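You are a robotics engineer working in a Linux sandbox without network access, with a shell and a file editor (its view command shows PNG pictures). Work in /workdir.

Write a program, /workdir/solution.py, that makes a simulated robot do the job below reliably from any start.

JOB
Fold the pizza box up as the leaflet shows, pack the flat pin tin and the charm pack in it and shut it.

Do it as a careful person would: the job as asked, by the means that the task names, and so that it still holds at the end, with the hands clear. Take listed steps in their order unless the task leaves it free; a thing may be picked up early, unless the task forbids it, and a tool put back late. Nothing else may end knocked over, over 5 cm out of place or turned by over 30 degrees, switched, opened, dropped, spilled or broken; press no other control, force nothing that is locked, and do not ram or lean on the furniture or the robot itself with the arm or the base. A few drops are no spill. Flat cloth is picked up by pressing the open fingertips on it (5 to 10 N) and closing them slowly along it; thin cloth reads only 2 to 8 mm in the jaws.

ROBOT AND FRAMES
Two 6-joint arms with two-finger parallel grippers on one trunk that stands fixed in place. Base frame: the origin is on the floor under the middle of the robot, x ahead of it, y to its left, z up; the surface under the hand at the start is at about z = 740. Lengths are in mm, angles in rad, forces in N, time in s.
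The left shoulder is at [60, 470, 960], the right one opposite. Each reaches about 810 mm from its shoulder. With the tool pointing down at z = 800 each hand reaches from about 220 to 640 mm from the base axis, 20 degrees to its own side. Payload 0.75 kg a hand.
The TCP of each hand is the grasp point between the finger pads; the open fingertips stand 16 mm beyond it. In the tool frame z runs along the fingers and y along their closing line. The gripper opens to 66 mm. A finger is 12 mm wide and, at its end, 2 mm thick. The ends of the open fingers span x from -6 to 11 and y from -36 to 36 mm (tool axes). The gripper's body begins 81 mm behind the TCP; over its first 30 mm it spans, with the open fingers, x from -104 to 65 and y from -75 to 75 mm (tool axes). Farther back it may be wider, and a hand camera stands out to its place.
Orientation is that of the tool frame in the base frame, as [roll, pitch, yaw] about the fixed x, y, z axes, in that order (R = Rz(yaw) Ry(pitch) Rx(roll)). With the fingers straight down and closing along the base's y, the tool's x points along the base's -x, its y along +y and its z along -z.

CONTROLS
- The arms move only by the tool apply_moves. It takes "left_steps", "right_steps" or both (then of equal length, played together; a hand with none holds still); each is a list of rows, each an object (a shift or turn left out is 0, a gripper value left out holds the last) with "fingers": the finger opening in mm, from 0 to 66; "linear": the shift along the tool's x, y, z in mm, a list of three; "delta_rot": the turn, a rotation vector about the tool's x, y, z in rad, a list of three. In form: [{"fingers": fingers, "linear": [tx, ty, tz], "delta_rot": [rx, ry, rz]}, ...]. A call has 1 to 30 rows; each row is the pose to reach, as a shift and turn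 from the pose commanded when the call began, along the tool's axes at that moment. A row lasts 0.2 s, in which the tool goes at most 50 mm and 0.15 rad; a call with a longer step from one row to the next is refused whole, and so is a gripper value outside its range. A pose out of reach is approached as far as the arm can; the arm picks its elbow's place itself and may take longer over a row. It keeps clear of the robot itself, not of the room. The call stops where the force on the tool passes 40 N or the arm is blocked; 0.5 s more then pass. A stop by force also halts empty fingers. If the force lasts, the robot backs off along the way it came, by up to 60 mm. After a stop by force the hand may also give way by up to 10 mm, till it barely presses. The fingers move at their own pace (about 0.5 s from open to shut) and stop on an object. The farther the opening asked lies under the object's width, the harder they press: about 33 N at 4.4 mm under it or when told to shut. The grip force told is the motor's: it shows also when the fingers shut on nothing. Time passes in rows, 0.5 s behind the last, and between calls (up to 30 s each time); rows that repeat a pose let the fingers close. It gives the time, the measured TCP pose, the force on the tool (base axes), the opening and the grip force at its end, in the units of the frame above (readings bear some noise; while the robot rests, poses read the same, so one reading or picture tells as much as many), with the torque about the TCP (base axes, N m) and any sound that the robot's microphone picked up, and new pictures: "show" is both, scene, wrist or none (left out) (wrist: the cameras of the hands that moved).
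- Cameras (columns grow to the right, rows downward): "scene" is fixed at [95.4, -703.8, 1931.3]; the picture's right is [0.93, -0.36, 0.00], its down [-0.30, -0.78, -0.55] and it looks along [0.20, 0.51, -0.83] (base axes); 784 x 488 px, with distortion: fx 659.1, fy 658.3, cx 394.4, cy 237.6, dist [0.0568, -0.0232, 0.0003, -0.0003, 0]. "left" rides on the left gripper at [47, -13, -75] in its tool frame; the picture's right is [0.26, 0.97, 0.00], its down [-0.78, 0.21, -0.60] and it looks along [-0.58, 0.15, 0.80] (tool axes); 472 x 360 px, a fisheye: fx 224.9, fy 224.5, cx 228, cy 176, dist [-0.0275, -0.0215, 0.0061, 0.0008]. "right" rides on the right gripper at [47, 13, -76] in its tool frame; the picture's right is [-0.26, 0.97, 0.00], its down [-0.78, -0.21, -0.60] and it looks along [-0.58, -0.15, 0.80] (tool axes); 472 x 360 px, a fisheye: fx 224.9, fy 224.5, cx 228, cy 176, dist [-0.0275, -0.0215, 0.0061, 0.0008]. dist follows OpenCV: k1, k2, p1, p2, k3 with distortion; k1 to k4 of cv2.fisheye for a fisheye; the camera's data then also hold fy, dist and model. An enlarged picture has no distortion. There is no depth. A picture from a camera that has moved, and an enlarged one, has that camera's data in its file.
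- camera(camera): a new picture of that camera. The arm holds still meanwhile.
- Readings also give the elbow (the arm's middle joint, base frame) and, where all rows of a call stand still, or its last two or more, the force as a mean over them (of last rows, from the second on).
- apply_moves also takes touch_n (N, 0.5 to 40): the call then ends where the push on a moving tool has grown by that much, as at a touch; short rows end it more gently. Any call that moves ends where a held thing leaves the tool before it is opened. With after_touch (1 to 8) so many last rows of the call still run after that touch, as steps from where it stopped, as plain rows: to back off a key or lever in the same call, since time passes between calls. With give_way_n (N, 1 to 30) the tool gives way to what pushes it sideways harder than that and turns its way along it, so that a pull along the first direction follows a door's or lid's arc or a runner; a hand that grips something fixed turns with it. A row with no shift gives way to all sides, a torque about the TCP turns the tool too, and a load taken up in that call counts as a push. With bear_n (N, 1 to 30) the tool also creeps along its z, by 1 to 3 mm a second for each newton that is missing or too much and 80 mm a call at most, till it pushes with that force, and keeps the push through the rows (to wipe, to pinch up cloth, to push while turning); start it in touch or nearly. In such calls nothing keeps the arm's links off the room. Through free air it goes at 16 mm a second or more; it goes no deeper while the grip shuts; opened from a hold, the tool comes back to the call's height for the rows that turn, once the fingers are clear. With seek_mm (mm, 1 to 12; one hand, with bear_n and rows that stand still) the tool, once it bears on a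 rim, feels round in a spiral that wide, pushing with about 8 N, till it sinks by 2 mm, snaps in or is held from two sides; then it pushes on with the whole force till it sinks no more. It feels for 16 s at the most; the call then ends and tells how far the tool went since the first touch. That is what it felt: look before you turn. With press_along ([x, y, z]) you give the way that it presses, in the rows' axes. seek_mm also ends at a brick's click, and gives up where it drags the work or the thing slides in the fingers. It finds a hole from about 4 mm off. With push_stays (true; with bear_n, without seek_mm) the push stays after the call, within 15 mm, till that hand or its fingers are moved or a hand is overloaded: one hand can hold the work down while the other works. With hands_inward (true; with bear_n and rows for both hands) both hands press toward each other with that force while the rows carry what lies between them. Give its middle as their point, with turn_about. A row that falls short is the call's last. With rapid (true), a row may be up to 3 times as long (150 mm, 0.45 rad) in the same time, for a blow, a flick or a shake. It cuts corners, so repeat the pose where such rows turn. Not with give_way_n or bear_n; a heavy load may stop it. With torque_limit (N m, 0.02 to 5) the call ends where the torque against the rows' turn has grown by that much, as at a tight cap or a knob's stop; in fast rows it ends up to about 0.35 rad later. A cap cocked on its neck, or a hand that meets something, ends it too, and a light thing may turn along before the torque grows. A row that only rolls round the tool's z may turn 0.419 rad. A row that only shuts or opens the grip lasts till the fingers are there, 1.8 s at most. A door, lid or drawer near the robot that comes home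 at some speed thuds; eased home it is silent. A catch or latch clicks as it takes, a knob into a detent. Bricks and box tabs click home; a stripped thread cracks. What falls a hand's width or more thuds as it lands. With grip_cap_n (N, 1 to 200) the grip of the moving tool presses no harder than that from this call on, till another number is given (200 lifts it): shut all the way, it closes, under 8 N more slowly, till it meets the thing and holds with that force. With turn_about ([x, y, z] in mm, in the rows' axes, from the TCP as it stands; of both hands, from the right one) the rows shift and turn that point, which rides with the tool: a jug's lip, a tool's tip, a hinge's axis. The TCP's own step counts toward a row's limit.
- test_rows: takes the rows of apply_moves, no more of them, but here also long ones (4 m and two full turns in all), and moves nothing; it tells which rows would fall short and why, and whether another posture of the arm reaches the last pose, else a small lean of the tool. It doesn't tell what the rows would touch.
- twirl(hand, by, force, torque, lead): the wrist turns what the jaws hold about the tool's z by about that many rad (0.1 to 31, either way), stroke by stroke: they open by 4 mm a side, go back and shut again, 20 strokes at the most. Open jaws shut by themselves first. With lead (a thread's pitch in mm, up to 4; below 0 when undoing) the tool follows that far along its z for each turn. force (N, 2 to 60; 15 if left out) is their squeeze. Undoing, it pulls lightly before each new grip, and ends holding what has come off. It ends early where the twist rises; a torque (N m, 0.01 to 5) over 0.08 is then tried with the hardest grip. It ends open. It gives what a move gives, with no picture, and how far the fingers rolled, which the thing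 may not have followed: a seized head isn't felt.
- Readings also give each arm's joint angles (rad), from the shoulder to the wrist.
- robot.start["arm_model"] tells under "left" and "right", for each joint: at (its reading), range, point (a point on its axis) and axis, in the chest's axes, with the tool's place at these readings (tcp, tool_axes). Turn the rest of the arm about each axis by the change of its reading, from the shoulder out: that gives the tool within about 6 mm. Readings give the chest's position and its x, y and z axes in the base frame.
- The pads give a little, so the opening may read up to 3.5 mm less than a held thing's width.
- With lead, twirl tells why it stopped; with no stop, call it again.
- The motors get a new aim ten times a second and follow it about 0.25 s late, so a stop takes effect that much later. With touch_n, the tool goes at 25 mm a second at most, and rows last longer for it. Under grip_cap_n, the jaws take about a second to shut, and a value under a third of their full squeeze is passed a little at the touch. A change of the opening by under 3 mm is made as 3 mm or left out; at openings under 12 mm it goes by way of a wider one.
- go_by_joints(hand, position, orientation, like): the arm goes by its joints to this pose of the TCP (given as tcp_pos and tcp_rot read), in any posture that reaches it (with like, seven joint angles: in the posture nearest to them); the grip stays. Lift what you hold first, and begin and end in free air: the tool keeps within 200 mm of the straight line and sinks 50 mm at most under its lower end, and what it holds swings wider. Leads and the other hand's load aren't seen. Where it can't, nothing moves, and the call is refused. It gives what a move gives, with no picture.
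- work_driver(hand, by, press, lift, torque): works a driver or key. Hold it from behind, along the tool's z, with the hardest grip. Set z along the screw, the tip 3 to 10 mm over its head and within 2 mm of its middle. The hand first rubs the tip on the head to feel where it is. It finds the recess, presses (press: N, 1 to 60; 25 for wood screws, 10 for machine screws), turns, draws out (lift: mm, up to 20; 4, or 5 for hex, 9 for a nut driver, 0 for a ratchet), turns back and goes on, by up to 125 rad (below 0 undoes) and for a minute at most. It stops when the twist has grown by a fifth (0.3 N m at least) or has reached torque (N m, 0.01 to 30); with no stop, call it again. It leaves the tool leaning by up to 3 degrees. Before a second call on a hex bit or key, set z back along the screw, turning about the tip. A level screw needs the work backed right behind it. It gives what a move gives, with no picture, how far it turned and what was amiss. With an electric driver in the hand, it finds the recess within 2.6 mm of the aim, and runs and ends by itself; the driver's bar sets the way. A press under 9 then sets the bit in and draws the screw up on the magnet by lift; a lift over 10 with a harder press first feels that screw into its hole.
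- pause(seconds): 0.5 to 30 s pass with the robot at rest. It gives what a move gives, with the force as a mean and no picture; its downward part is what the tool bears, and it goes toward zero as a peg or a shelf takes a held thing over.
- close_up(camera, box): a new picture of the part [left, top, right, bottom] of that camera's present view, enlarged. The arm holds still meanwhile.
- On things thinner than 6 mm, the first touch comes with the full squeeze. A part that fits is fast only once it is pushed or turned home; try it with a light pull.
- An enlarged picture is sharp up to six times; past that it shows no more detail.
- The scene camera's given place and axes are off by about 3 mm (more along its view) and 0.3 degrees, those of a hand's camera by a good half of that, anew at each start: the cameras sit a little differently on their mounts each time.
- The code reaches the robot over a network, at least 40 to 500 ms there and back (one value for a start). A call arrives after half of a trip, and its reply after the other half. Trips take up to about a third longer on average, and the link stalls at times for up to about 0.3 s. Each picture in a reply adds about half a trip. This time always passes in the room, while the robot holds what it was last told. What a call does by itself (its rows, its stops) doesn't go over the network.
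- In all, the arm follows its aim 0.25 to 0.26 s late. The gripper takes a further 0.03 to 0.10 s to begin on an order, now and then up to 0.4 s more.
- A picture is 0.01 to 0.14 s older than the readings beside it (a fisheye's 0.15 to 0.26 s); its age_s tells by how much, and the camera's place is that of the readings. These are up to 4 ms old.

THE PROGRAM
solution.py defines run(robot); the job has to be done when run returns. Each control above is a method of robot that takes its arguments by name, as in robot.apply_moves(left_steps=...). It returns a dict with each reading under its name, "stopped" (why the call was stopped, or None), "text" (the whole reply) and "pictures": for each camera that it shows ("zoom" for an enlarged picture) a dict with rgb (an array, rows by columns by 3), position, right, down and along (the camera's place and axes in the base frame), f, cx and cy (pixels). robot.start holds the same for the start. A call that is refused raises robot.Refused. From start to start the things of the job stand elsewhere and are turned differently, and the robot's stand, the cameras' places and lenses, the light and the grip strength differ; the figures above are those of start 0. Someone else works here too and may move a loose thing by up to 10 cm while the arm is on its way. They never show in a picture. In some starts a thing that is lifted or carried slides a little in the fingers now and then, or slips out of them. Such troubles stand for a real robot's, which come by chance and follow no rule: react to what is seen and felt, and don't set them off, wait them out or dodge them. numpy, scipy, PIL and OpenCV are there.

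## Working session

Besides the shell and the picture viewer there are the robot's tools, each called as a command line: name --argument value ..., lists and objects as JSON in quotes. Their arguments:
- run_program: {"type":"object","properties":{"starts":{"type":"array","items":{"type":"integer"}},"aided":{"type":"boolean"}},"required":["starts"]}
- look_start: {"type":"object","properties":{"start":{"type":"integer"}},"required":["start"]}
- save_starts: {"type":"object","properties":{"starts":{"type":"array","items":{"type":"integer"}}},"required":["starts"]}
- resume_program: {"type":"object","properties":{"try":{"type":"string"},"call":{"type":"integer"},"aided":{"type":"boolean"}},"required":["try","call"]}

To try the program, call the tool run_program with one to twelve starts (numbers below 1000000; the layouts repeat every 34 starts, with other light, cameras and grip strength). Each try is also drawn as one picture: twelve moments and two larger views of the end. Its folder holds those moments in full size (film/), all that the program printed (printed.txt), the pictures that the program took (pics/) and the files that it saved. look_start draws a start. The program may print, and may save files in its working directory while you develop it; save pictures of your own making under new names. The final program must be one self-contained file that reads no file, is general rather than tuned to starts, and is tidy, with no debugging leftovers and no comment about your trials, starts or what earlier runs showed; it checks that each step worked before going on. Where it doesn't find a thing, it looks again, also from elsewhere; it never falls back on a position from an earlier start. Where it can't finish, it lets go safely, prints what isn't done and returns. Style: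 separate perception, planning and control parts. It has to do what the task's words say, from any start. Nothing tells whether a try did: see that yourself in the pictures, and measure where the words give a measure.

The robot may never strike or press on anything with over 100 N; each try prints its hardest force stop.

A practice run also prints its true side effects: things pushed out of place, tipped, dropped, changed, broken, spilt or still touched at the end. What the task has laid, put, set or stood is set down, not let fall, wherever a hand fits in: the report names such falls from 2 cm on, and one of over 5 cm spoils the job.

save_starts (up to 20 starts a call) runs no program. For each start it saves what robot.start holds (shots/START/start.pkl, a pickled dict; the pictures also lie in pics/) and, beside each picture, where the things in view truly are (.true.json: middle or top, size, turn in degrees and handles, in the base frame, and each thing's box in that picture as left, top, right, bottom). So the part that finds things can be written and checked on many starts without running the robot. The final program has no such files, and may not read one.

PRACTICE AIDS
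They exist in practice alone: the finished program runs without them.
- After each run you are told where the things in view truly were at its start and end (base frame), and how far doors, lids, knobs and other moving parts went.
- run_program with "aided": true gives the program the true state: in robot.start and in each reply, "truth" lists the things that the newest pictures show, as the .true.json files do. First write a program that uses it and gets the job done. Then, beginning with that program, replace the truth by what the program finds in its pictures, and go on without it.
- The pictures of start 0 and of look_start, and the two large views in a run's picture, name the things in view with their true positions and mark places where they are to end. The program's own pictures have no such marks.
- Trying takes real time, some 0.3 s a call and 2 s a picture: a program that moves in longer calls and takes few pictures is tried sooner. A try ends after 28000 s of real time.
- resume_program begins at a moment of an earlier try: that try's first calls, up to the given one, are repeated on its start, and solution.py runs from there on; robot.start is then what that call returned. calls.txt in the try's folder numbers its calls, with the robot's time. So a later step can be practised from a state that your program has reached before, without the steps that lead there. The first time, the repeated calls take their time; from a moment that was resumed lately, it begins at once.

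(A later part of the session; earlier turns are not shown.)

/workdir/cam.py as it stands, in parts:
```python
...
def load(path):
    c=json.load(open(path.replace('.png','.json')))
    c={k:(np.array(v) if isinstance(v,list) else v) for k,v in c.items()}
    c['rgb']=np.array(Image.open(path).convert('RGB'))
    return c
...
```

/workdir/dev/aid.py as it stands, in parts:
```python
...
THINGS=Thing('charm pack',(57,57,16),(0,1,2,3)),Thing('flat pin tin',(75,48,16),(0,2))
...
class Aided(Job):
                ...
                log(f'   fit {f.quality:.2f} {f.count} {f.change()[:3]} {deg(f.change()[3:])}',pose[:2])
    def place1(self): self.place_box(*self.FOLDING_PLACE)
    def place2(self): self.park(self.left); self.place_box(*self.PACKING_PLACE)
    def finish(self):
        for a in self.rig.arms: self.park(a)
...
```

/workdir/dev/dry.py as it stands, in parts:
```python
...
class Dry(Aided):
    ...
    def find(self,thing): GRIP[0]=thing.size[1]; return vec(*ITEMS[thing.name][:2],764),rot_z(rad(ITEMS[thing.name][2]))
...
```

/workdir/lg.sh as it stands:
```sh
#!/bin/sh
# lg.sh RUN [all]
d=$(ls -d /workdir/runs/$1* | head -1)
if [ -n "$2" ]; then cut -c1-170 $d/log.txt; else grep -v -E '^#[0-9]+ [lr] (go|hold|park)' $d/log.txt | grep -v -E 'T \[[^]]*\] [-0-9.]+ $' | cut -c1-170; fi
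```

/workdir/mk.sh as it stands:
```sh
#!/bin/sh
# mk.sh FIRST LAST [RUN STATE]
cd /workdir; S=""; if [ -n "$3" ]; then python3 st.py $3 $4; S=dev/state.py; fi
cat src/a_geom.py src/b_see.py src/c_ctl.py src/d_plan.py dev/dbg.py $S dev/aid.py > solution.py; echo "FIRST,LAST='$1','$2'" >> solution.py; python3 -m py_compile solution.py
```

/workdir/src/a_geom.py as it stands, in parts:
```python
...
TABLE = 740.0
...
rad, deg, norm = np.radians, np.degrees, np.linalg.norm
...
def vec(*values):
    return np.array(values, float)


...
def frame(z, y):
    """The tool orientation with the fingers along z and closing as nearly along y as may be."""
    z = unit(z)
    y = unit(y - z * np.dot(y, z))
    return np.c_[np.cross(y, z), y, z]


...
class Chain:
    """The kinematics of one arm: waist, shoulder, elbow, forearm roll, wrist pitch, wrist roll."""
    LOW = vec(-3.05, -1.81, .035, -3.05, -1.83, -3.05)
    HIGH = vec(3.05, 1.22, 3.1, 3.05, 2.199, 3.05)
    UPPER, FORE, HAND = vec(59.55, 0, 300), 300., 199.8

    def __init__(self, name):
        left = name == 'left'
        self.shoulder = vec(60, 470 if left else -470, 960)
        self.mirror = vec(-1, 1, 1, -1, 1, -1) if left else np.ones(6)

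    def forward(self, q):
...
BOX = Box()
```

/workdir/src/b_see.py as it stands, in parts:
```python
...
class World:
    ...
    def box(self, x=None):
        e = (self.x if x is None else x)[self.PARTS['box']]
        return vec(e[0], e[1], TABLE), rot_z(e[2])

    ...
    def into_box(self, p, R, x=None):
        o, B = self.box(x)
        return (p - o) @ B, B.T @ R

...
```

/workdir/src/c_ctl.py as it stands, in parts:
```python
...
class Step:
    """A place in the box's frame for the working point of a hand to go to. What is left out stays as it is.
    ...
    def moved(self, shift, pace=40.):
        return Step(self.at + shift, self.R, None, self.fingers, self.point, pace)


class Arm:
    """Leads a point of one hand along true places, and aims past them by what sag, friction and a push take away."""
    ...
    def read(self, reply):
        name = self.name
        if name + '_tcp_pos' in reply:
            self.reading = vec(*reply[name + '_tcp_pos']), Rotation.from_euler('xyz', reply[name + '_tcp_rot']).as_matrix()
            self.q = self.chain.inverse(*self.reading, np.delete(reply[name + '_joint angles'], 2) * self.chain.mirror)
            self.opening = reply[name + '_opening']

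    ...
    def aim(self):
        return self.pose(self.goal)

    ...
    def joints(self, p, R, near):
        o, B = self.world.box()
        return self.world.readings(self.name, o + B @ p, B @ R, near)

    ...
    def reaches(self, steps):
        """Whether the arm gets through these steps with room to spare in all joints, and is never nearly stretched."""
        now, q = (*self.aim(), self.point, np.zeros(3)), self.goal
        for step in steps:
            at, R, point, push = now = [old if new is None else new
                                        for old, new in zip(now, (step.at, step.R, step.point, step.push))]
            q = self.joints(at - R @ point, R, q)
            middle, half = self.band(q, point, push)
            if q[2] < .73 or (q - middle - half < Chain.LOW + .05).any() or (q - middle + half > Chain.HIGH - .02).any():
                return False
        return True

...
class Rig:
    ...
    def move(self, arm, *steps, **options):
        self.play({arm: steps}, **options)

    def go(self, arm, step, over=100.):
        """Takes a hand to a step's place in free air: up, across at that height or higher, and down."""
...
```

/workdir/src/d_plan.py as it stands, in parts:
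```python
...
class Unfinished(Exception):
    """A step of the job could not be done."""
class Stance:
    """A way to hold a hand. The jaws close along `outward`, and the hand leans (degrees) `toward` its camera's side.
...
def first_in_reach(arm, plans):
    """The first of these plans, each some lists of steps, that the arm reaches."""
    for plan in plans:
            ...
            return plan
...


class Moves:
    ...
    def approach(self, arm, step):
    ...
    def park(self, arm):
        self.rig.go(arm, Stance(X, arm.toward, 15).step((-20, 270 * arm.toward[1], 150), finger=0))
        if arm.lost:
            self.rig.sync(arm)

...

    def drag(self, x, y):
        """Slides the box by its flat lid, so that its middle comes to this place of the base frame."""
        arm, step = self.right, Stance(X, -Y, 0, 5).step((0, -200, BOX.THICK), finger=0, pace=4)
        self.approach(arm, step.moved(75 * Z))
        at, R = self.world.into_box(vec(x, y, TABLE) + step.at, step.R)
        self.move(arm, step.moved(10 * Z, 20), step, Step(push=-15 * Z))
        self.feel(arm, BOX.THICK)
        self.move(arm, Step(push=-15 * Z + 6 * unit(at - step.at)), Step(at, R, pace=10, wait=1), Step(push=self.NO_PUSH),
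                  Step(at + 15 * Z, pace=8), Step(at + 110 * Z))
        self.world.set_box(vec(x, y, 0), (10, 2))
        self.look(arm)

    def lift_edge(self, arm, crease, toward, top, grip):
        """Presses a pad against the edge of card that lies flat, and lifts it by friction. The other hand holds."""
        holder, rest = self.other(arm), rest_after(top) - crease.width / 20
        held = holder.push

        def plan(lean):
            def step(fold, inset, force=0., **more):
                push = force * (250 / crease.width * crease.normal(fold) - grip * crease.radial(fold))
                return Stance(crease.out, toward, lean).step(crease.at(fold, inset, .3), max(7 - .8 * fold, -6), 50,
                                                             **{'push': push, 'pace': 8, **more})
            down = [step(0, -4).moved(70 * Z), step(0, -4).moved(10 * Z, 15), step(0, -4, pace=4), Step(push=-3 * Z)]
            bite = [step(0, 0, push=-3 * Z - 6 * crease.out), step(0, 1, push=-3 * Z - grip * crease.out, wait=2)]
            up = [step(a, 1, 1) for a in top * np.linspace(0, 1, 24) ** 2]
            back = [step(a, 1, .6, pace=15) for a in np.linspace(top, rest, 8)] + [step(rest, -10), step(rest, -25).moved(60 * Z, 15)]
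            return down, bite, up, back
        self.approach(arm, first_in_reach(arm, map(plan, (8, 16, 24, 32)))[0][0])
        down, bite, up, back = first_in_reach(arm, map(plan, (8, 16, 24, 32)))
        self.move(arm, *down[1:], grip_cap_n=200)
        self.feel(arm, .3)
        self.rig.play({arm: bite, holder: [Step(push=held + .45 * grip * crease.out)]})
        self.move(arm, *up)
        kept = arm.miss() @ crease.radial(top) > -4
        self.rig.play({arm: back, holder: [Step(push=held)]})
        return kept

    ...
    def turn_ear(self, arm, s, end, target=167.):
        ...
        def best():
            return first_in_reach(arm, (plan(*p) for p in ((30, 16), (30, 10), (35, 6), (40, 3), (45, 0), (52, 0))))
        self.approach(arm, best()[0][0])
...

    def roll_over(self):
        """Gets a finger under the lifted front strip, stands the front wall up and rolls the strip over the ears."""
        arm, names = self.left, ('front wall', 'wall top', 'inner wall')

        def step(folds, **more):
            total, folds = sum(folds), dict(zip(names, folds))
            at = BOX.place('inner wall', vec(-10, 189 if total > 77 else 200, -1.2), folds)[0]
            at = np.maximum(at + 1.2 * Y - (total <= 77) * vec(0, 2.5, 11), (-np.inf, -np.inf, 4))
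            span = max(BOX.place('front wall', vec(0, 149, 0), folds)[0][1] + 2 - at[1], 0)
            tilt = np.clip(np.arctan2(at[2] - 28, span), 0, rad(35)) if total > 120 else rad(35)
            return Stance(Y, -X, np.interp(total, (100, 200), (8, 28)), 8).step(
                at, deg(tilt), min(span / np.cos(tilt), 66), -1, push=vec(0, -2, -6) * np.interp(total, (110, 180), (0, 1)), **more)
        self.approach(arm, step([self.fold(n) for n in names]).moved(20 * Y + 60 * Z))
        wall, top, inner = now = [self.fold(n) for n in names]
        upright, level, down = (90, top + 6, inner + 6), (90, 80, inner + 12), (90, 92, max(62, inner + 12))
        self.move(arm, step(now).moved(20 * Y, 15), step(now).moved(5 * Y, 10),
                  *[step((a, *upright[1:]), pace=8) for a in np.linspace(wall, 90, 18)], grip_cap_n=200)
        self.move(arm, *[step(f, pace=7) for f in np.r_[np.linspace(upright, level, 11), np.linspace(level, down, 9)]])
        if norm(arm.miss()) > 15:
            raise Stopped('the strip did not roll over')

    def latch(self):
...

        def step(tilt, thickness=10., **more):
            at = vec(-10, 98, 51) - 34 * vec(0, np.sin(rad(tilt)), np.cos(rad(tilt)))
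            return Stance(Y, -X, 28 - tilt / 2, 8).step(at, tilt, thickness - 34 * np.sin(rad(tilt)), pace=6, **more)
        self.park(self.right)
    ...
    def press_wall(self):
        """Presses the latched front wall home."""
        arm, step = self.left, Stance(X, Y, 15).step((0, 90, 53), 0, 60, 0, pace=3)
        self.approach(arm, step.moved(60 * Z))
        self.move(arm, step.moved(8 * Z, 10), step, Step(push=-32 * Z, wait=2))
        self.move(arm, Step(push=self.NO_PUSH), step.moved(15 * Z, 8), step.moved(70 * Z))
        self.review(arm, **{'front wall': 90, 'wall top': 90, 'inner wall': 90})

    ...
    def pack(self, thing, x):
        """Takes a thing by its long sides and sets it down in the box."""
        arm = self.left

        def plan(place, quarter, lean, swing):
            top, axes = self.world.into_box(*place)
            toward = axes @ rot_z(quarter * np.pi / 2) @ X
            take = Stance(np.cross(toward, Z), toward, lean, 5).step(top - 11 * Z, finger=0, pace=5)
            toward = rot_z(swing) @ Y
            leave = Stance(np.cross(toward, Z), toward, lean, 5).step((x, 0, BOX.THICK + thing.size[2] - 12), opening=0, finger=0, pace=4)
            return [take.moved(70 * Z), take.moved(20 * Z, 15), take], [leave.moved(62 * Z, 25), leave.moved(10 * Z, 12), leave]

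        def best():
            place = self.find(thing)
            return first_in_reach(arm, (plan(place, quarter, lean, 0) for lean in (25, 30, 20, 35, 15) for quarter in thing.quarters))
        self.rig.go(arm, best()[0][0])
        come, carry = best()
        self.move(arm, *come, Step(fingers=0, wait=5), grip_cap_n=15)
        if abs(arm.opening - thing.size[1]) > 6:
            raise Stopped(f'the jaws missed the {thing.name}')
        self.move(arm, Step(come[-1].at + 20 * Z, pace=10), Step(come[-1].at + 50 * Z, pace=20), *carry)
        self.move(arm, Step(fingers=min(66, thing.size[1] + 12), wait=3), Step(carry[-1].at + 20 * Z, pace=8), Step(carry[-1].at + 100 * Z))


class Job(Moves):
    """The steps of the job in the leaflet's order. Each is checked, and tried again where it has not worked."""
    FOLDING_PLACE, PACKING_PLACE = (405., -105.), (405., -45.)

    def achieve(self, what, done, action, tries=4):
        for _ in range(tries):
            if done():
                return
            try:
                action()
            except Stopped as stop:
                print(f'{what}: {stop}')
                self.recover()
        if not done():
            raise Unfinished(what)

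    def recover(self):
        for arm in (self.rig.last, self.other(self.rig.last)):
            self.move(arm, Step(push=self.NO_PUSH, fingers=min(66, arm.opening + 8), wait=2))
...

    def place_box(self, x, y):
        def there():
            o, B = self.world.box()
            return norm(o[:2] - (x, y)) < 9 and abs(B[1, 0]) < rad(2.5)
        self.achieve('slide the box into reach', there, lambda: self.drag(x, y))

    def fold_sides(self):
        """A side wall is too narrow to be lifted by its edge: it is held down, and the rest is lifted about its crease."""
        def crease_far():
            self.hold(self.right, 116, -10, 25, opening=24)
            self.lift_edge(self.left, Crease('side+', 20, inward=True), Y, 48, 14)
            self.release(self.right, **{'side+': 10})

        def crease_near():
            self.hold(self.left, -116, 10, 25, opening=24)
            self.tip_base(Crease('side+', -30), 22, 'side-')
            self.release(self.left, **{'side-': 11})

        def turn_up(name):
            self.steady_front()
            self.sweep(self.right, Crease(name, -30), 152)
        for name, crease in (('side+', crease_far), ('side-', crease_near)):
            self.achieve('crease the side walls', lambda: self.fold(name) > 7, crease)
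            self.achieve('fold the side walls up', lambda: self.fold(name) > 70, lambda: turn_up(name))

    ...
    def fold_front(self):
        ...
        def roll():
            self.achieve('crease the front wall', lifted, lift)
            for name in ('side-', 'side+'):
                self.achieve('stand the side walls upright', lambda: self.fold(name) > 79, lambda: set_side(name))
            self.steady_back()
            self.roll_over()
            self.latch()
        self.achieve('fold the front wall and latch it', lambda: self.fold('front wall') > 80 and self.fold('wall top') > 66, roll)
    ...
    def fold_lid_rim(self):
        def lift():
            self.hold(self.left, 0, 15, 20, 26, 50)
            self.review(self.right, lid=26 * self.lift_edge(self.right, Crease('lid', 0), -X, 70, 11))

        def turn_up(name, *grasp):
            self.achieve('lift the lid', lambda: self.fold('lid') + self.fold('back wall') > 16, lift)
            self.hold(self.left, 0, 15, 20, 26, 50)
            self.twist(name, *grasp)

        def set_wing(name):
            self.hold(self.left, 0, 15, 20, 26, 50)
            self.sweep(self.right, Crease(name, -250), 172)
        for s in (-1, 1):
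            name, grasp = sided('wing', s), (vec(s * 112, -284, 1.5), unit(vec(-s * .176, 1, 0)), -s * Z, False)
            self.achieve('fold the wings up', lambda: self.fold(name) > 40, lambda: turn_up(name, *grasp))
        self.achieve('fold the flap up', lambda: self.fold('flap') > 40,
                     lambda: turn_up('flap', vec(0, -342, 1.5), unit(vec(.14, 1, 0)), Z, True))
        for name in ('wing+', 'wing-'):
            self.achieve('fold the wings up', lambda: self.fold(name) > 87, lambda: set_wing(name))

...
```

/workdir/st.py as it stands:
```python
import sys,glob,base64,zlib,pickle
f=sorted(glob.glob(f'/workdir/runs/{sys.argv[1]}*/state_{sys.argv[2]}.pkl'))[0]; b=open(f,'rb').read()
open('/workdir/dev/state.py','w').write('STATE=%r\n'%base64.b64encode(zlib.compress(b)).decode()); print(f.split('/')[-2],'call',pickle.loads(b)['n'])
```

```bash
cd /workdir && ./lg.sh 080 | sed -n '/roll_over/,$p' | cut -c1-150
```

```text
#158 l roll_over [-10.  92.  94.] err [1.1 1.5 0.2] F [-8. 12.  4.] o 9.4
  !#159 stopped in row 30 (left hand): the held thing left the tool; the comma | stopped in row 30 (left hand): the held thing left the tool; the comm
  !#160 stopped in row 2 (left hand): the held thing left the tool; the comman | stopped in row 2 (left hand): the held thing left the tool; the comma
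#161 l roll_over [-10.  72.  19.] err [ 1.7 -2.5  3.1] F [ 5. -8.  7.] o 27.1
#164 l latch [-10.  98.  17.] err [-1.6 -1.6 -2.4] F [  8. -18.  -4.] o 8.4
  !#165  | heard: click, click
#165 l latch [-10. 109.  77.] err [0.3 0.1 1.6] F [ 1. -2. -6.] o 30.0
  #169 T [ 408.5 -101. ] -1.6 side-=89.7 side+=89.8 front ear-=89.6 front wall=89.5 wall top=79.6 inner wall=99.4
#173 l press_wall [-0. 90. 53.] err [-13.9  13.  -46.3] F [-2.  1.  8.] o 59.8
#174 l press_wall [ -0.  90. 123.] err [-1.4 -2.7  1.9] F [ 0.  0. -6.] o 60.0
  #176 T [406.6 -69. ] -0.2 wall top=84.2 inner wall=95.0
#180 l press_wall [-0. 90. 53.] err [-13.6  16.6 -47.7] F [ 7. -8.  8.] o 59.8
#181 l press_wall [ -0.  90. 123.] err [ 1.2 -0.6  4. ] F [-2.  1. -5.] o 60.0
  #183 T [404.4 -29.5] 0.9 wall top=92.0 inner wall=87.2
== state fold_front at call 183 clock 376.7
===== place2
#188 r drag [  -0. -200.    3.] err [0.7 0.8 0.5] F [-1. -1. 12.] o 66.0
#189 r drag [  -2. -215.  113.] err [ 2.8 -0.7  2.9] F [-1. -1. -7.] o 66.0
== state place2 at call 191 clock 389.9
===== fold_lid_rim
#199 r lift_edge [  -0. -373.    0.] err [ 1.3 -0.6 -0.9] F [ 1. -0.  6.] o 49.9
#200 r lift_edge [  -0. -368.    0.] err [ 2.2 -3.6  0.1] F [ -7. -17.  12.] o 52.8
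#200 l lift_edge [-1. 16.  3.] err [-0.5 -0.4  0.7] F [-3.  8. 27.] o 49.5
#202 r lift_edge [  -0. -223.  210.] err [-5.1  6.7 -4.6] F [-11.  -9.  -3.] o 50.2
#203 r lift_edge [  -0. -374.  160.] err [1.6 0.1 2.2] F [-1.  0. -8.] o 49.9
#203 l lift_edge [-1. 16.  3.] err [-0.7 -0.6  0.9] F [-8. 13. 27.] o 49.6
  #205 T [404.5 -45. ] 0.4 lid=21.0
#209 r twist [-112. -274.   53.] err [ 1.9 -0.2 -0.6] F [-2. -2.  6.] o 1.9
#211 r twist [ -76. -267.   73.] err [-0.3 -0.6 -0.4] F [-8. -1.  3.] o 2.2
#212 r twist [-108. -344.  117.] err [-1.2  1.7  0.1] F [-2.  3. -9.] o 24.1
  #214 T [404.4 -45. ] 0.3 lid=17.2 wing-=59.5
#218 r twist [ 112. -278.   43.] err [ 2.4 -1.4  3.4] F [15. -5. -2.] o 1.9
#220 r twist [  76. -271.   63.] err [ 1.5 -1.9  1.3] F [ 7. -3. -6.] o 2.4
#221 r twist [ 108. -352.  102.] err [-0.7  0.4  1. ] F [-4.  2. -7.] o 24.1
  #223 T [404.4 -45. ] 0.4 wing+=59.4
#227 r lift_edge [  -0. -373.    0.] err [1.1 1.1 0.2] F [3. 1. 8.] o 50.1
#228 r lift_edge [  -0. -368.    0.] err [1.  0.8 0.1] F [-12.  -9.  10.] o 51.6
#228 l lift_edge [-1. 16.  3.] err [-0.6 -0.5  0.7] F [-2.  6. 27.] o 49.8
#230 r lift_edge [  -0. -223.  210.] err [-5.6  6.  -4.4] F [-11.  -9.  -4.] o 50.2
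#231 r lift_edge [  -0. -374.  160.] err [1.  0.1 1.1] F [-0.  0. -8.] o 50.1
#231 l lift_edge [-1. 16.  3.] err [-0.6 -0.7  0.8] F [ 0.  2. 30.] o 49.6
  #233 T [404.5 -45.2] 0.4 lid=21.5
#237 r twist [  -0. -328.   75.] err [ 0.5 -0.5 -1.2] F [ 1. -1.  4.] o 2.1
#238 r twist [  -0. -322.   13.] err [-0.2 -0.4  0.4] F [-12.  -5.   5.] o 2.1
#239 r twist [ -13. -381.   90.] err [ 0.4 -0.4 -0. ] F [-0.  1. -8.] o 24.0
  #241 T [404.7 -45.2] 0.5 lid=4.3 flap=59.2
#245 r sweep [  54. -250.    8.] err [-1.5 -0.8 -1.8] F [ 2. -2. 15.] o 65.5
#246 r sweep [ 104. -250.   94.] err [ 0.9 -0.9  2.1] F [-3. -0. -6.] o 65.5
  #248 T [401.7 -46.4] -1.8 wing+=95.0
#252 r sweep [ -54. -250.    8.] err [ 6.1 -2.3  0.5] F [-6. -4. 11.] o 65.0
#253 r sweep [-105. -250.   94.] err [0.8 0.3 0.1] F [-1. -1. -9.] o 65.5
  #255 T [405.2 -46. ] 1.4 wing-=90.1
== state fold_lid_rim at call 255 clock 558.9
===== fold_back
#263 r raise_lid [  -0. -322.    3.] err [1.4 0.2 1.1] F [ 5. -5. -7.] o 0.0
#265 r raise_lid [  -0. -211.  127.] err [ 1.2 -0.  -0.1] F [ 9. -2. -8.] o 0.0
#267 r raise_lid [  -0. -104.   79.] err [ 0.8  0.4 -0.1] F [-2. -4. -6.] o 0.0
#268 r raise_lid [  -0. -319.   81.] err [-0.4  0.5 -0.4] F [-2.  2. -8.] o 0.0
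  #270 T [405.2 -42.8] 1.4 back wall=22.8 lid=17.0
== state fold_back at call 270 clock 602.5
===== pack_things
  find [574.0, 252.0, 756.0] -116.0 0
  find [574.0, 252.0, 756.0] -116.0 0
  find [574.0, 252.0, 756.0] -116.0 0
#279 l pack [176. 291.  13.] err [ 1.6  1.8 -1.7] F [ 5. -4.  7.] o 55.6
#281 l pack [-44.   0.   7.] err [-0.3  0.1 -0.3] F [-5.  8.  6.] o 55.5
#282 l pack [-44.   0. 107.] err [ 0.3 -3.2  3.3] F [-1.  0. -6.] o 65.5
  find [357.0, -43.0, 751.0] 93.0 0
  find [493.0, 300.0, 756.0] -125.0 0
  find [493.0, 300.0, 756.0] -125.0 0
  find [493.0, 300.0, 756.0] -125.0 0
#292 l pack [124. 331.  13.] err [ 1.4  0.8 -0.5] F [ 4. -5.  6.] o 47.4
#294 l pack [36.  0.  7.] err [-0.1 -0.8  0.4] F [-2.  4.  4.] o 47.4
#295 l pack [ 36.   0. 107.] err [-0.7 -2.7  4.2] F [-1.  0. -7.] o 60.4
  find [430.0, -38.0, 751.0] 95.0 0
== state pack_things at call 297 clock 657.1
===== shut
#301 l lower_lid [ -0. 100.  38.] err [ 1.5 -1.4  0.6] F [-6.  7.  6.] o 0.0
#305 r lower_lid [  -0. -169.   38.] err [1.8 0.1 0.1] F [-7. -1.  5.] o 0.0
#306 r lower_lid [  -0. -100.   42.] err [1.6 2.9 2.6] F [-9. -8.  6.] o 42.6
#306 l lower_lid [  0. 102.  38.] err [ 1.1 -4.3  2.5] F [-5.  6.  6.] o 0.0
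#307 r lower_lid [ -0. -98.  42.] err [2.1 1.9 1.5] F [-5. -8. -5.] o 66.0
#308 l lower_lid [ -0. 160. 163.] err [ 2.4 -1.7  2.2] F [-3. -0. -7.] o 0.0
#308 r lower_lid [ -0. -98.  42.] err [0.8 0.4 1.2] F [-8. -6.  4.] o 66.0
  #310 T [393.7 -41.4] 4.7 back ear-=90.0 back ear+=90.0 back wall=90.5 lid=68.2
#311 l tuck_flap [ -0.  97. 101.] err [ 1.  -1.8  2.8] F [-8.  9.  2.] o 50.1
#312 l tuck_flap [-0. 95. 97.] err [-0.  -0.2 -0.5] F [ 3. -1.  5.] o 50.1
#312 r tuck_flap [ -0. -98.  42.] err [0.1 1.3 0.2] F [-8. -7.  3.] o 66.0
#313 l tuck_flap [-0. 91. 94.] err [ 0.2 -0.8 -0.1] F [ 2. -1.  6.] o 50.2
#313 r tuck_flap [ -0. -98.  42.] err [0.2 1.4 0.2] F [-7. -6.  3.] o 66.0
#314 l tuck_flap [-0. 88. 92.] err [-0.  -0.4 -0.2] F [ 3. -0.  5.] o 50.2
#314 r tuck_flap [ -0. -98.  42.] err [0.  1.3 0.2] F [-8. -9.  4.] o 66.0
#315 l tuck_flap [-0. 84. 90.] err [-0.  -0.7  0.3] F [ 2. -0.  5.] o 50.2
#315 r tuck_flap [ -0. -98.  42.] err [0.  1.2 0.2] F [ -9. -11.   2.] o 66.0
#316 l tuck_flap [-0. 80. 89.] err [-0.3 -0.2  0.6] F [1. 1. 3.] o 50.5
#316 r tuck_flap [ -0. -98.  42.] err [0.1 1.5 0.1] F [-12. -12.   4.] o 66.0
#317 l tuck_flap [-0. 83. 66.] err [-0.4 -1.1  1.5] F [2. 0. 6.] o 50.5
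#318 l tuck_flap [-0. 84. 60.] err [-0.2 -3.6  1.8] F [-8. 12.  4.] o 50.5
#318 r tuck_flap [ -0. -98.  42.] err [ 0.4  1.5 -0.1] F [-11. -13.   4.] o 66.0
#319 l tuck_flap [-0. 84. 52.] err [-1.  -3.3  1.5] F [-1.  4.  5.] o 50.5
#319 r tuck_flap [ -0. -98.  42.] err [ 0.2  1.3 -0.3] F [-10. -14.   3.] o 66.0
#320 l tuck_flap [-0. 99. 58.] err [-0.  -1.8  0.8] F [ 8. -9. -8.] o 50.1
#320 r tuck_flap [ -0. -98.  42.] err [ 0.  -0.3 -0.4] F [-10. -10.   3.] o 65.8
#321 l tuck_flap [ 0. 70. 52.] err [-1.9  0.  -1.3] F [ 2. -4.  4.] o 0.0
#322 r tuck_flap [  -0. -158.  162.] err [ 1.3 -0.   2.5] F [-2. -0. -8.] o 66.0
#323 l tuck_flap [  0. 130. 142.] err [-0.2 -1.3  1.2] F [ 10. -12.  -3.] o 0.0
  #325 T [393.1 -40.9] 4.8 back wall=87.5 lid=93.4 flap=86.3
== state shut at call 325 clock 719.7
===== finish
{'side-': 89.5, 'side+': 89.7, 'front ear-': 89.6, 'front ear+': 89.6, 'back ear-': 89.4, 'back ear+': 90.0, 'front wall': 89.4, 'wall top': 91.6, 'in
== state finish at call 330 clock 748.7
```

```bash
cd /workdir && python3 - <<'E'
s=open('src/d_plan.py').read()
s=s.replace('''        """Presses the latched front wall home."""
        arm, step = self.left, Stance(X, Y, 15).step((0, 90, 53), 0, 60, 0, pace=3)
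''','''        """Presses the latched front wall home with the back of a finger, laid across it."""
        arm, step = self.left, self.BEFORE.step((0, 78, 52.5), 55, 0, pace=3)
''').replace("Step(push=-32 * Z, wait=2))","Step(push=-25 * Z, wait=2))")
open('src/d_plan.py','w').write(s)
E
./mk.sh calibrate finish; cat dev/dry.py; python3 dev/dry.py 405,-105 405,-141 390,-141 2>&1 | tail -70; python3 -c "
import json;d=json.load(open('/workdir/shots/0/pics/000_scene.true.json'));print(type(d), d[:2] if isinstance(d,list) else list(d)[:5])"
```

```text
import sys,os,pickle,json,glob; os.chdir('/tmp'); exec(open('/workdir/solution.py').read())
class Fake:
    Refused=KeyError; start=pickle.load(open('/workdir/shots/22/start.pkl','rb'))
WORST={}
def fplay(self,plans,**kw):
    tag=next((f.function for f in inspect.stack(0)[1:] if f.function not in ('move','play','go','approach')),'')
    for a,steps in plans.items():
        for s in steps:
            q0=a.goal; rows=a.rows([s]); a.command=rows[-1][:2]; WORST['rows']=WORST.get('rows',0)+len(rows)
            c=a.chain.inverse(*a.command,a.goal)
            if a.goal[2]<.6 or (c<Chain.LOW+.03).any() or (c>Chain.HIGH-.015).any(): print('  LIMIT',tag,a.name,a.aim()[0],a.goal.round(2).tolist())
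            WORST[tag,a.name]=min(WORST.get((tag,a.name),9),a.goal[2])
        a.q=a.goal; a.opening=max(a.fingers,GRIP[0])
Rig.play=fplay; GRIP=[2.2]
Rig.insist=lambda *a: None
class Dry(Aided):
    def look(self,arm): pass
    def feel(self,*a): pass
    def find(self,thing): GRIP[0]=thing.size[1]; return vec(*ITEMS[thing.name][:2],764),rot_z(rad(ITEMS[thing.name][2]))
    def packed(self,thing): DONE[thing.name]=DONE.get(thing.name,0)+1; return DONE[thing.name]>1
    def recover(self): raise SystemExit('recover')
if __name__=='__main__':
    job=Dry(Fake()); job.FOLDING_PLACE=eval(sys.argv[1]); job.PACKING_PLACE=eval(sys.argv[2]); job.world.set_box(vec(440,-40,0),(1,1)); DONE={}; ITEMS={'flat pin tin':(493,300,-125),'charm pack':(574,252,-116)}
    job.park(job.left)
    for name in STAGES[1:-1]: getattr(job,name)()
    print({k:round(float(v),2) for k,v in WORST.items()})
Traceback (most recent call last):
  File "/workdir/dev/dry.py", line 24, in <module>
    job.park(job.left)
    ~~~~~~~~^^^^^^^^^^
  File "<string>", line 775, in park
  File "<string>", line 668, in sync
  File "<string>", line 1211, in call
  File "<string>", line 611, in call
AttributeError: 'Fake' object has no attribute 'go_by_joints'
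<class 'dict'> ['time_s', 'things']
```

```bash
cd /workdir && sed -i 's/^Rig.insist=lambda \*a: None/Rig.insist=Rig.sync=lambda *a: None/' dev/dry.py && for p in 405,-105 400,-125 390,-135; do echo $p; python3 dev/dry.py $p 405,-45 2>&1 | tail -8 | cut -c1-700; done; cat > dev/lay.py <<'E'
import json,glob,numpy as np
def layout(n):
    T={}
    for f in glob.glob(f'/workdir/shots/{n}/pics/*.true.json'):
        for t in json.load(open(f))['things']: T[t['name']]=t
    return T
if __name__=='__main__':
  for n in range(34):
    T=layout(n); b=T.get('notions board')
    if not b: print(n,'no board'); continue
    c=np.array(b['centre'][:2]); a=np.radians(b['yaw']); R=np.array([[np.cos(a),-np.sin(a)],[np.sin(a),np.cos(a)]]); s=np.array(b['size'][:2])/2
    g=np.array([(u,v) for u in np.linspace(-1,1,60) for v in np.linspace(-1,1,60)])*s@R.T+c
    def lim(x0,x1,y): 
        m=(g[:,0]>x0)&(g[:,0]<x1); return g[m,1].min()-y if m.any() else 99
    it=[T[k]['centre'][:2] for k in('charm pack','flat pin tin') if k in T]
    print(n,T['pizza box']['centre'][:2] if 'pizza box' in T else None,'blank',round(lim(400-95,400+95,203)),'finger',round(lim(370,400,216)),it)
E
python3 dev/lay.py
```

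```text
405,-105
{'rows': 2197.0, ('park', 'left'): 0.98, ('drag', 'right'): 1.63, ('hold', 'right'): 1.13, ('lift_edge', 'left'): 0.88, ('lift_edge', 'right'): 1.17, ('release', 'right'): 1.13, ('hold', 'left'): 0.96, ('sweep', 'right'): 0.73, ('tip_base', 'right'): 1.2, ('release', 'left'): 1.14, ('turn_ear', 'right'): 1.4, ('turn_ear', 'left'): 0.84, ('sweep', 'left'): 0.75, ('roll_over', 'left'): 1.07, ('park', 'right'): 1.88, ('latch', 'left'): 0.83, ('press_wall', 'left'): 1.56, ('twist', 'right'): 1.29, ('raise_lid', 'right'): 1.96, ('pack', 'left'): 0.79, ('lower_lid', 'left'): 1.82, ('lower_lid', 'right'): 1.78, ('tuck_flap', 'left'): 1.09, ('tuck_flap', 'right'): 1.65}
400,-125
  LIMIT turn_ear right [-104.4 -129.8   13. ] [0.46, 0.31, 2.52, 2.01, 0.39, 3.14]
  LIMIT turn_ear right [ -98.3 -131.2   13.2] [0.45, 0.32, 2.5, 1.97, 0.39, -3.11]
  LIMIT turn_ear right [ -92.  -131.5   14.1] [0.43, 0.33, 2.48, 1.92, 0.39, -3.07]
  LIMIT latch left [-10.  106.8  18.2] [-1.21, 1.22, 0.62, 0.69, 1.35, -1.3]
  LIMIT latch left [-10.  106.8  18.2] [-1.21, 1.22, 0.62, 0.69, 1.35, -1.3]
  LIMIT latch left [-10.  109.6  19. ] [-1.22, 1.24, 0.61, 0.75, 1.41, -1.27]
  LIMIT latch left [-10.  109.6  19. ] [-1.22, 1.24, 0.61, 0.75, 1.41, -1.27]
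{'rows': 2208.0, ('park', 'left'): 0.83, ('drag', 'right'): 1.63, ('hold', 'right'): 1.23, ('lift_edge', 'left'): 0.73, ('lift_edge', 'right'): 1.26, ('release', 'right'): 1.23, ('hold', 'left'): 0.96, ('sweep', 'right'): 0.78, ('tip_base', 'right'): 1.29, ('release', 'left'): 1.02, ('turn_ear', 'right'): 1.46, ('turn_ear', 'left'): 0.75, ('sweep', 'left'): 0.82, ('roll_over', 'left'): 0.94, ('park', 'right'): 1.94, ('latch', 'left'): 0.61, ('press_wall', 'left'): 1.51, ('twist', 'right'): 1.29, ('raise_lid', 'right'): 1.96, ('pack', 'left'): 0.79, ('lower_lid', 'left'): 1.82, ('lower_lid', 'right'): 1.78, ('tuck_flap', 'left'): 1.09, ('tuck_flap', 'right'): 1.65}
390,-135
crease the side walls: no posture reaches the place
recover
0 [440.0, -40.0] blank 7 finger -6 [[329.0, 275.0], [358.0, 365.0]]
1 [440.0, -90.0] blank -43 finger 27 [[444.0, 290.0], [515.0, 228.0]]
2 [390.0, -90.0] blank -71 finger -80 [[363.0, 196.0], [387.0, 286.0]]
3 [390.0, -140.0] blank -93 finger -89 [[436.0, 185.0], [345.0, 209.0]]
4 [490.0, -40.0] blank -3 finger -13 [[479.0, 286.0], [386.0, 271.0]]
5 [440.0, -140.0] blank -93 finger -86 [[403.0, 183.0], [447.0, 266.0]]
6 [390.0, -90.0] blank -78 finger -81 [[410.0, 200.0], [320.0, 224.0]]
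7 no board
8 [390.0, -140.0] blank -109 finger -122 [[430.0, 142.0], [430.0, 236.0]]
9 [440.0, -90.0] blank -70 finger -70 [[383.0, 287.0], [435.0, 209.0]]
10 [390.0, -90.0] blank -69 finger -35 [[332.0, 289.0], [307.0, 198.0]]
11 [390.0, -90.0] blank -36 finger 17 [[446.0, 319.0], [467.0, 228.0]]
12 [390.0, -40.0] blank 8 finger 89 [[319.0, 365.0], [295.0, 274.0]]
13 [390.0, -90.0] blank -35 finger -36 [[385.0, 247.0], [478.0, 235.0]]
14 [440.0, -140.0] blank -60 finger 99 [[550.0, 274.0], [510.0, 189.0]]
15 no board
16 [440.0, -90.0] blank -65 finger -70 [[375.0, 208.0], [412.0, 294.0]]
17 [390.0, -90.0] blank -36 finger -49 [[386.0, 323.0], [416.0, 234.0]]
18 [390.0, -140.0] blank -111 finger -104 [[334.0, 171.0], [393.0, 244.0]]
19 [440.0, -140.0] blank -90 finger -56 [[487.0, 188.0], [403.0, 229.0]]
20 [440.0, -140.0] blank -93 finger -84 [[417.0, 217.0], [329.0, 186.0]]
21 [390.0, -140.0] blank -75 finger -73 [[472.0, 276.0], [457.0, 183.0]]
22 [440.0, -40.0] blank 21 finger 99 [[574.0, 252.0], [493.0, 300.0]]
23 [440.0, -40.0] blank 12 finger 7 [[401.0, 367.0], [344.0, 293.0]]
24 [390.0, -40.0] blank 23 finger 12 [[415.0, 282.0], [404.0, 375.0]]
25 [440.0, -140.0] blank -88 finger -94 [[426.0, 192.0], [333.0, 183.0]]
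26 [440.0, -40.0] blank 14 finger 21 [[420.0, 281.0], [446.0, 371.0]]
27 [390.0, -90.0] blank -62 finger -75 [[527.0, 223.0], [434.0, 212.0]]
28 no board
29 [390.0, -90.0] blank -55 finger -68 [[423.0, 221.0], [515.0, 238.0]]
30 [390.0, 10.0] blank 55 finger 54 [[442.0, 355.0], [351.0, 332.0]]
31 [440.0, -40.0] blank 16 finger 20 [[432.0, 348.0], [352.0, 299.0]]
32 [390.0, -90.0] blank -18 finger -16 [[351.0, 275.0], [443.0, 258.0]]
33 [390.0, -90.0] blank -60 finger -73 [[532.0, 217.0], [438.0, 211.0]]
```

```bash
cd /workdir && python3 - <<'E'
s=open('src/d_plan.py').read()
a=s.index("    def drag(self, x, y):"); b=s.index("        self.move(arm, step.moved(10 * Z, 20), step, Step(push=-15 * Z))")
s=s[:a]+'''    def drag(self, x, y):
        """Slides the box by its base or its flat lid, so that its middle comes to this place of the base frame."""
        arm = self.right
        [[step]] = first_in_reach(arm, ([[Stance(X, -Y, 0, 5).step((0, at, BOX.THICK), finger=0, pace=4)]] for at in (-62, -200)))
        self.park(self.left)
        self.approach(arm, step.moved(75 * Z))
        at, R = self.world.into_box(vec(x, y, TABLE) + step.at, step.R)
'''+s[b:]
s=s.replace('''        self.rig.go(arm, Stance(X, arm.toward, 15).step((-20, 270 * arm.toward[1], 150), finger=0))
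''','''        step = Stance(X, arm.toward, 15).step((-20, 270 * arm.toward[1], 150), finger=0)
        if norm(arm.aim()[0] - step.at) > 30:
            self.rig.go(arm, step)
''')
# entry of roll_over
s=s.replace("def roll_over(self):","def roll_over(self, entry):")
s=s.replace("vec(-10, 189 if total > 77 else 200, -1.2)","vec(np.interp(total, (30, 75), (entry, -10)), 189 if total > 77 else 200, -1.2)")
s=s.replace("step(now).moved(20 * Y, 15), step(now).moved(5 * Y, 10)","step(now).moved(14 * Y, 15), step(now).moved(5 * Y, 10)")
s=s.replace("""        def step(tilt, thickness=10., **more):
            at = vec(-10, 98, 51) - 34 * vec(0, np.sin(rad(tilt)), np.cos(rad(tilt)))
            return Stance(Y, -X, 28 - tilt / 2, 8)""","""        def step(tilt, thickness=10., **more):
            at = vec(-10, 98, 51) - 34 * vec(0, np.sin(rad(tilt)), np.cos(rad(tilt)))
            return Stance(Y, -X, 28 - .7 * tilt, 8)""")
a=s.index("    def achieve(self"); b=s.index("    def recover(self)")
s=s[:a]+'''    def achieve(self, what, done, action, tries=4):
        for _ in range(tries):
            if done():
                return
            try:
                self.bring_box()
                action()
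            except Stopped as stop:
                print(f'{what}: {stop}')
                self.recover()
        if not done():
            raise Unfinished(what)

'''+s[b:]
a=s.index("    def place_box(self"); b=s.index("    def fold_sides(self)")
s=s[:a]+'''    def bring_box(self):
        """Slides the box to the working place, where both hands reach all of it."""
        for _ in range(3):
            o, B = self.world.box()
            if norm((o[:2] - self.place) / (14, 9)) > 1 or abs(B[1, 0]) > rad(5):
                self.drag(*self.place)

    def room_at(self, x, y):
        """How far the things to pack are from this place of the base frame."""
        return min(norm(top[:2] - (x, y)) for top, _ in self.things.values())

'''+s[b:]
s=s.replace("""            self.roll_over()
""","""            self.roll_over(max((-10, -65, 45), key=lambda x: min(self.room_at(*self.place + (x, 225)), 90)))
""")
s=s.replace("""    FOLDING_PLACE, PACKING_PLACE = (405., -105.), (405., -45.)
""","""    FOLDING_PLACE, CRAMPED_PLACE, PACKING_PLACE = vec(405, -105), vec(400, -116), vec(405, -45)
""")
s=s.replace("""        for name, crease in (('side+', crease_far), ('side-', crease_near)):
""","""        room = min(self.room_at(*self.FOLDING_PLACE + (x, 203)) for x in (-80, -40, 0, 40, 80))
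        self.place = self.FOLDING_PLACE if room > 80 else self.CRAMPED_PLACE
        for name, crease in (('side+', crease_far), ('side-', crease_near)):
""")
s=s.replace("""        for s in (-1, 1):
            name, grasp""","""        self.place = self.PACKING_PLACE
        for s in (-1, 1):
            name, grasp""")
s=s.replace("pace=20), *carry)","pace=20), *carry, carrying=True)")
open('src/d_plan.py','w').write(s)
s=open('dev/aid.py').read()
s=s.replace("""    def place1(self): self.place_box(*self.FOLDING_PLACE)
    def place2(self): self.park(self.left); self.place_box(*self.PACKING_PLACE)
""","""    def survey(self):
        self.things={}; self.rig.go(self.left,Stance(X,Y,5).step((0,330,190),finger=0))
        for t in THINGS: self.things[t]=self.find(t)
""").replace("place1 ","survey ").replace("place2 ","")
open('dev/aid.py','w').write(s)
s=open('dev/dry.py').read()
s=s.replace("job.FOLDING_PLACE=eval(sys.argv[1]); job.PACKING_PLACE=eval(sys.argv[2])","job.FOLDING_PLACE=vec(*eval(sys.argv[1])); job.PACKING_PLACE=vec(*eval(sys.argv[2]))")
open('dev/dry.py','w').write(s)
E
./mk.sh calibrate finish; for p in 400,-116 400,-123 412,-118 388,-118; do echo $p; python3 dev/dry.py $p 405,-45 2>&1 | tail -8 | cut -c1-130; done
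```

```text
400,-116
crease the side walls: the jaws missed the card
recover
400,-123
crease the side walls: the jaws missed the card
recover
412,-118
crease the side walls: no posture reaches the place
recover
388,-118
crease the side walls: the jaws missed the card
recover
```

```bash
cd /workdir && sed -i 's/def find(self,thing): GRIP\[0\]=thing.size\[1\]; return/def find(self,thing): GRIP[0]=thing.size[1] if self.fold("back wall") else 2.2; return/' dev/dry.py && sed -i 's/map(plan, (8, 16, 24, 32))/map(plan, range(8, 50, 8))/g' src/d_plan.py && ./mk.sh calibrate finish; for p in 400,-116 400,-123 412,-118 388,-118; do echo $p; python3 dev/dry.py $p 405,-45 2>&1 | tail -8 | cut -c1-130; done
```

```text
400,-116
  LIMIT turn_ear right [-112.2 -126.3   13. ] [0.52, 0.31, 2.52, 2.1, 0.37, 3.11]
  LIMIT turn_ear right [-104.4 -129.8   13. ] [0.49, 0.32, 2.5, 2.04, 0.37, -3.13]
  LIMIT turn_ear right [ -98.3 -131.2   13.2] [0.48, 0.33, 2.48, 1.99, 0.37, -3.1]
  LIMIT turn_ear right [ -92.  -131.5   14.1] [0.47, 0.33, 2.47, 1.94, 0.37, -3.05]
{'rows': 2212.0, ('park', 'left'): 0.94, ('survey', 'left'): 1.63, ('drag', 'right'): 1.13, ('hold', 'right'): 1.2, ('lift_edge', 
400,-123
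  LIMIT turn_ear right [-112.2 -126.3   13. ] [0.5, 0.31, 2.53, 2.08, 0.38, 3.1]
  LIMIT turn_ear right [-104.4 -129.8   13. ] [0.47, 0.32, 2.51, 2.02, 0.38, -3.14]
  LIMIT turn_ear right [ -98.3 -131.2   13.2] [0.45, 0.32, 2.5, 1.97, 0.38, -3.11]
  LIMIT turn_ear right [ -92.  -131.5   14.1] [0.44, 0.33, 2.48, 1.92, 0.38, -3.06]
{'rows': 2214.0, ('park', 'left'): 0.87, ('survey', 'left'): 1.63, ('drag', 'right'): 1.13, ('hold', 'right'): 1.22, ('lift_edge',
412,-118
{'rows': 2206.0, ('park', 'left'): 0.87, ('survey', 'left'): 1.63, ('drag', 'right'): 1.13, ('hold', 'right'): 1.13, ('lift_edge',
388,-118
  LIMIT turn_ear right [-112.2 -126.3   13. ] [0.54, 0.3, 2.56, 2.18, 0.38, 3.05]
  LIMIT turn_ear right [-104.4 -129.8   13. ] [0.51, 0.31, 2.54, 2.11, 0.38, 3.08]
  LIMIT turn_ear right [ -98.3 -131.2   13.2] [0.49, 0.31, 2.53, 2.07, 0.38, 3.12]
  LIMIT turn_ear right [ -92.  -131.5   14.1] [0.48, 0.31, 2.51, 2.01, 0.38, -3.12]
  LIMIT turn_ear right [ -85.7 -130.8   14.9] [0.47, 0.32, 2.49, 1.97, 0.37, -3.08]
  LIMIT turn_ear right [ -79.7 -129.    15.8] [0.47, 0.32, 2.46, 1.92, 0.37, -3.04]
{'rows': 2220.0, ('park', 'left'): 0.96, ('survey', 'left'): 1.63, ('drag', 'right'): 1.13, ('hold', 'right'): 1.27, ('lift_edge',
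```

```bash
cd /workdir && cat > /tmp/sing.py <<'E'
import sys
src=open('/workdir/dev/dry.py').read().replace("if __name__=='__main__':","""
REC=[]
_band=Arm.band
def band(self,q,point,push):
    st=[f.function for f in inspect.stack(0)[1:8]]
    if st[0]=='rows': REC.append((next(f for f in st if f not in('rows','fplay','move','approach','go')),'go' in st,self.name,q))
    return _band(self,q,point,push)
Arm.band=band
if 1:""")
exec(src)
import itertools
for k,g in itertools.groupby(REC,lambda r:r[:3]):
    Q=np.array([r[3] for r in g])
    if np.abs(Q[:,4]).min()<.42 or np.abs(Q[:,3]).max()>1.9 or np.abs(Q[:,5]).max()>2.7: print(k,'q5',Q[:,4].min().round(2),Q[:,4].max().round(2),'q4',Q[:,3].min().round(2),Q[:,3].max().round(2),'q6',Q[:,5].min().round(2),Q[:,5].max().round(2))
E
python3 /tmp/sing.py 400,-116 405,-45 | grep q5; python3 /tmp/sing.py 410,-103 405,-45 | grep q5
```

```text
('lift_edge', False, 'left') q5 0.37 0.48 q4 -0.33 -0.25 q6 0.63 0.72
('lift_edge', False, 'left') q5 0.37 1.11 q4 -0.53 -0.33 q6 0.67 0.81
('tip_base', False, 'right') q5 0.19 1.1 q4 -1.45 0.46 q6 -1.32 0.48
('sweep', False, 'right') q5 0.21 0.7 q4 -0.2 0.33 q6 -1.1 -0.41
('turn_ear', True, 'right') q5 0.34 0.82 q4 0.72 1.27 q6 -2.29 -1.74
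('turn_ear', False, 'right') q5 0.32 0.68 q4 0.83 2.1 q6 -3.13 3.13
('turn_ear', True, 'left') q5 0.28 0.7 q4 -0.51 -0.15 q6 0.74 1.09
('turn_ear', False, 'left') q5 0.11 0.77 q4 -0.69 -0.2 q6 0.79 1.2
('tip_base', False, 'right') q5 0.33 1.42 q4 -0.2 1.52 q6 -2.33 -0.49
('roll_over', False, 'left') q5 0.15 1.0 q4 -1.33 0.56 q6 -1.58 0.48
('lift_edge', False, 'right') q5 0.4 0.58 q4 0.18 0.25 q6 -0.06 0.02
('lift_edge', False, 'right') q5 0.4 1.26 q4 -0.23 0.25 q6 -0.04 0.7
('sweep', False, 'right') q5 0.28 0.65 q4 0.3 0.59 q6 -1.63 -1.32
('lift_edge', False, 'left') q5 0.35 0.46 q4 -0.39 -0.29 q6 0.7 0.81
('lift_edge', False, 'left') q5 0.36 1.1 q4 -0.55 -0.39 q6 0.72 0.87
('tip_base', False, 'right') q5 0.21 1.13 q4 -1.36 0.45 q6 -1.28 0.39
('sweep', False, 'right') q5 0.24 0.72 q4 -0.17 0.31 q6 -1.08 -0.44
('turn_ear', False, 'right') q5 0.37 0.7 q4 0.78 1.65 q6 -2.69 -1.72
('turn_ear', True, 'left') q5 0.28 0.71 q4 -0.53 -0.22 q6 0.84 1.14
('turn_ear', False, 'left') q5 0.11 0.77 q4 -0.74 -0.3 q6 0.92 1.39
('tip_base', False, 'right') q5 0.34 1.45 q4 -0.2 1.44 q6 -2.24 -0.5
('roll_over', False, 'left') q5 0.13 0.97 q4 -1.31 0.56 q6 -1.56 0.5
('lift_edge', False, 'right') q5 0.4 0.58 q4 0.18 0.25 q6 -0.06 0.02
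('lift_edge', False, 'right') q5 0.4 1.26 q4 -0.23 0.25 q6 -0.04 0.7
('sweep', False, 'right') q5 0.28 0.65 q4 0.3 0.59 q6 -1.63 -1.32
```

```bash
cd /workdir && python3 - <<'E'
s=open('src/c_ctl.py').read()
s=s.replace("""now, q = (*self.aim(), self.point, np.zeros(3)), self.goal
""","""now = (*self.aim(), self.point, np.zeros(3))
""").replace("""            q = self.joints(at - R @ point, R, q)
            middle, half = self.band(q, point, push)
""","""            q = self.joints(at - R @ point, R, None)
            middle, half = self.band(q, point, push)
""")
open('src/c_ctl.py','w').write(s)
s=open('src/a_geom.py').read()
s=s.replace("-1.83, -3.05)","-1.83, -2.9)").replace("2.199, 3.05)","2.199, 2.9)")
open('src/a_geom.py','w').write(s)
s=open('src/d_plan.py').read()
s=s.replace("""for p in ((30, 16), (30, 10), (35, 6), (40, 3), (45, 0), (52, 0))))""","""for p in ((30, 16), (24, 16), (18, 16), (30, 10), (35, 6), (40, 3), (45, 0), (52, 0))))""")
open('src/d_plan.py','w').write(s)
E
./mk.sh calibrate finish; for p in 400,-116 388,-118; do python3 /tmp/sing.py $p 405,-45 | grep -E "ear.*right|LIMIT|recover" | cut -c1-120; done
```

```text
{'rows': 2213.0, ('park', 'left'): 0.94, ('survey', 'left'): 1.63, ('drag', 'right'): 1.13, ('hold', 'right'): 1.2, ('li
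('turn_ear', True, 'right') q5 0.3 0.82 q4 0.22 0.64 q6 -1.64 -1.14
('turn_ear', False, 'right') q5 0.08 0.73 q4 0.33 1.49 q6 -2.42 -1.25
{'rows': 2221.0, ('park', 'left'): 0.96, ('survey', 'left'): 1.63, ('drag', 'right'): 1.13, ('hold', 'right'): 1.27, ('l
('turn_ear', True, 'right') q5 0.29 0.8 q4 0.2 0.65 q6 -1.65 -1.1
('turn_ear', False, 'right') q5 0.07 0.7 q4 0.31 1.8 q6 -2.7 -1.21
```

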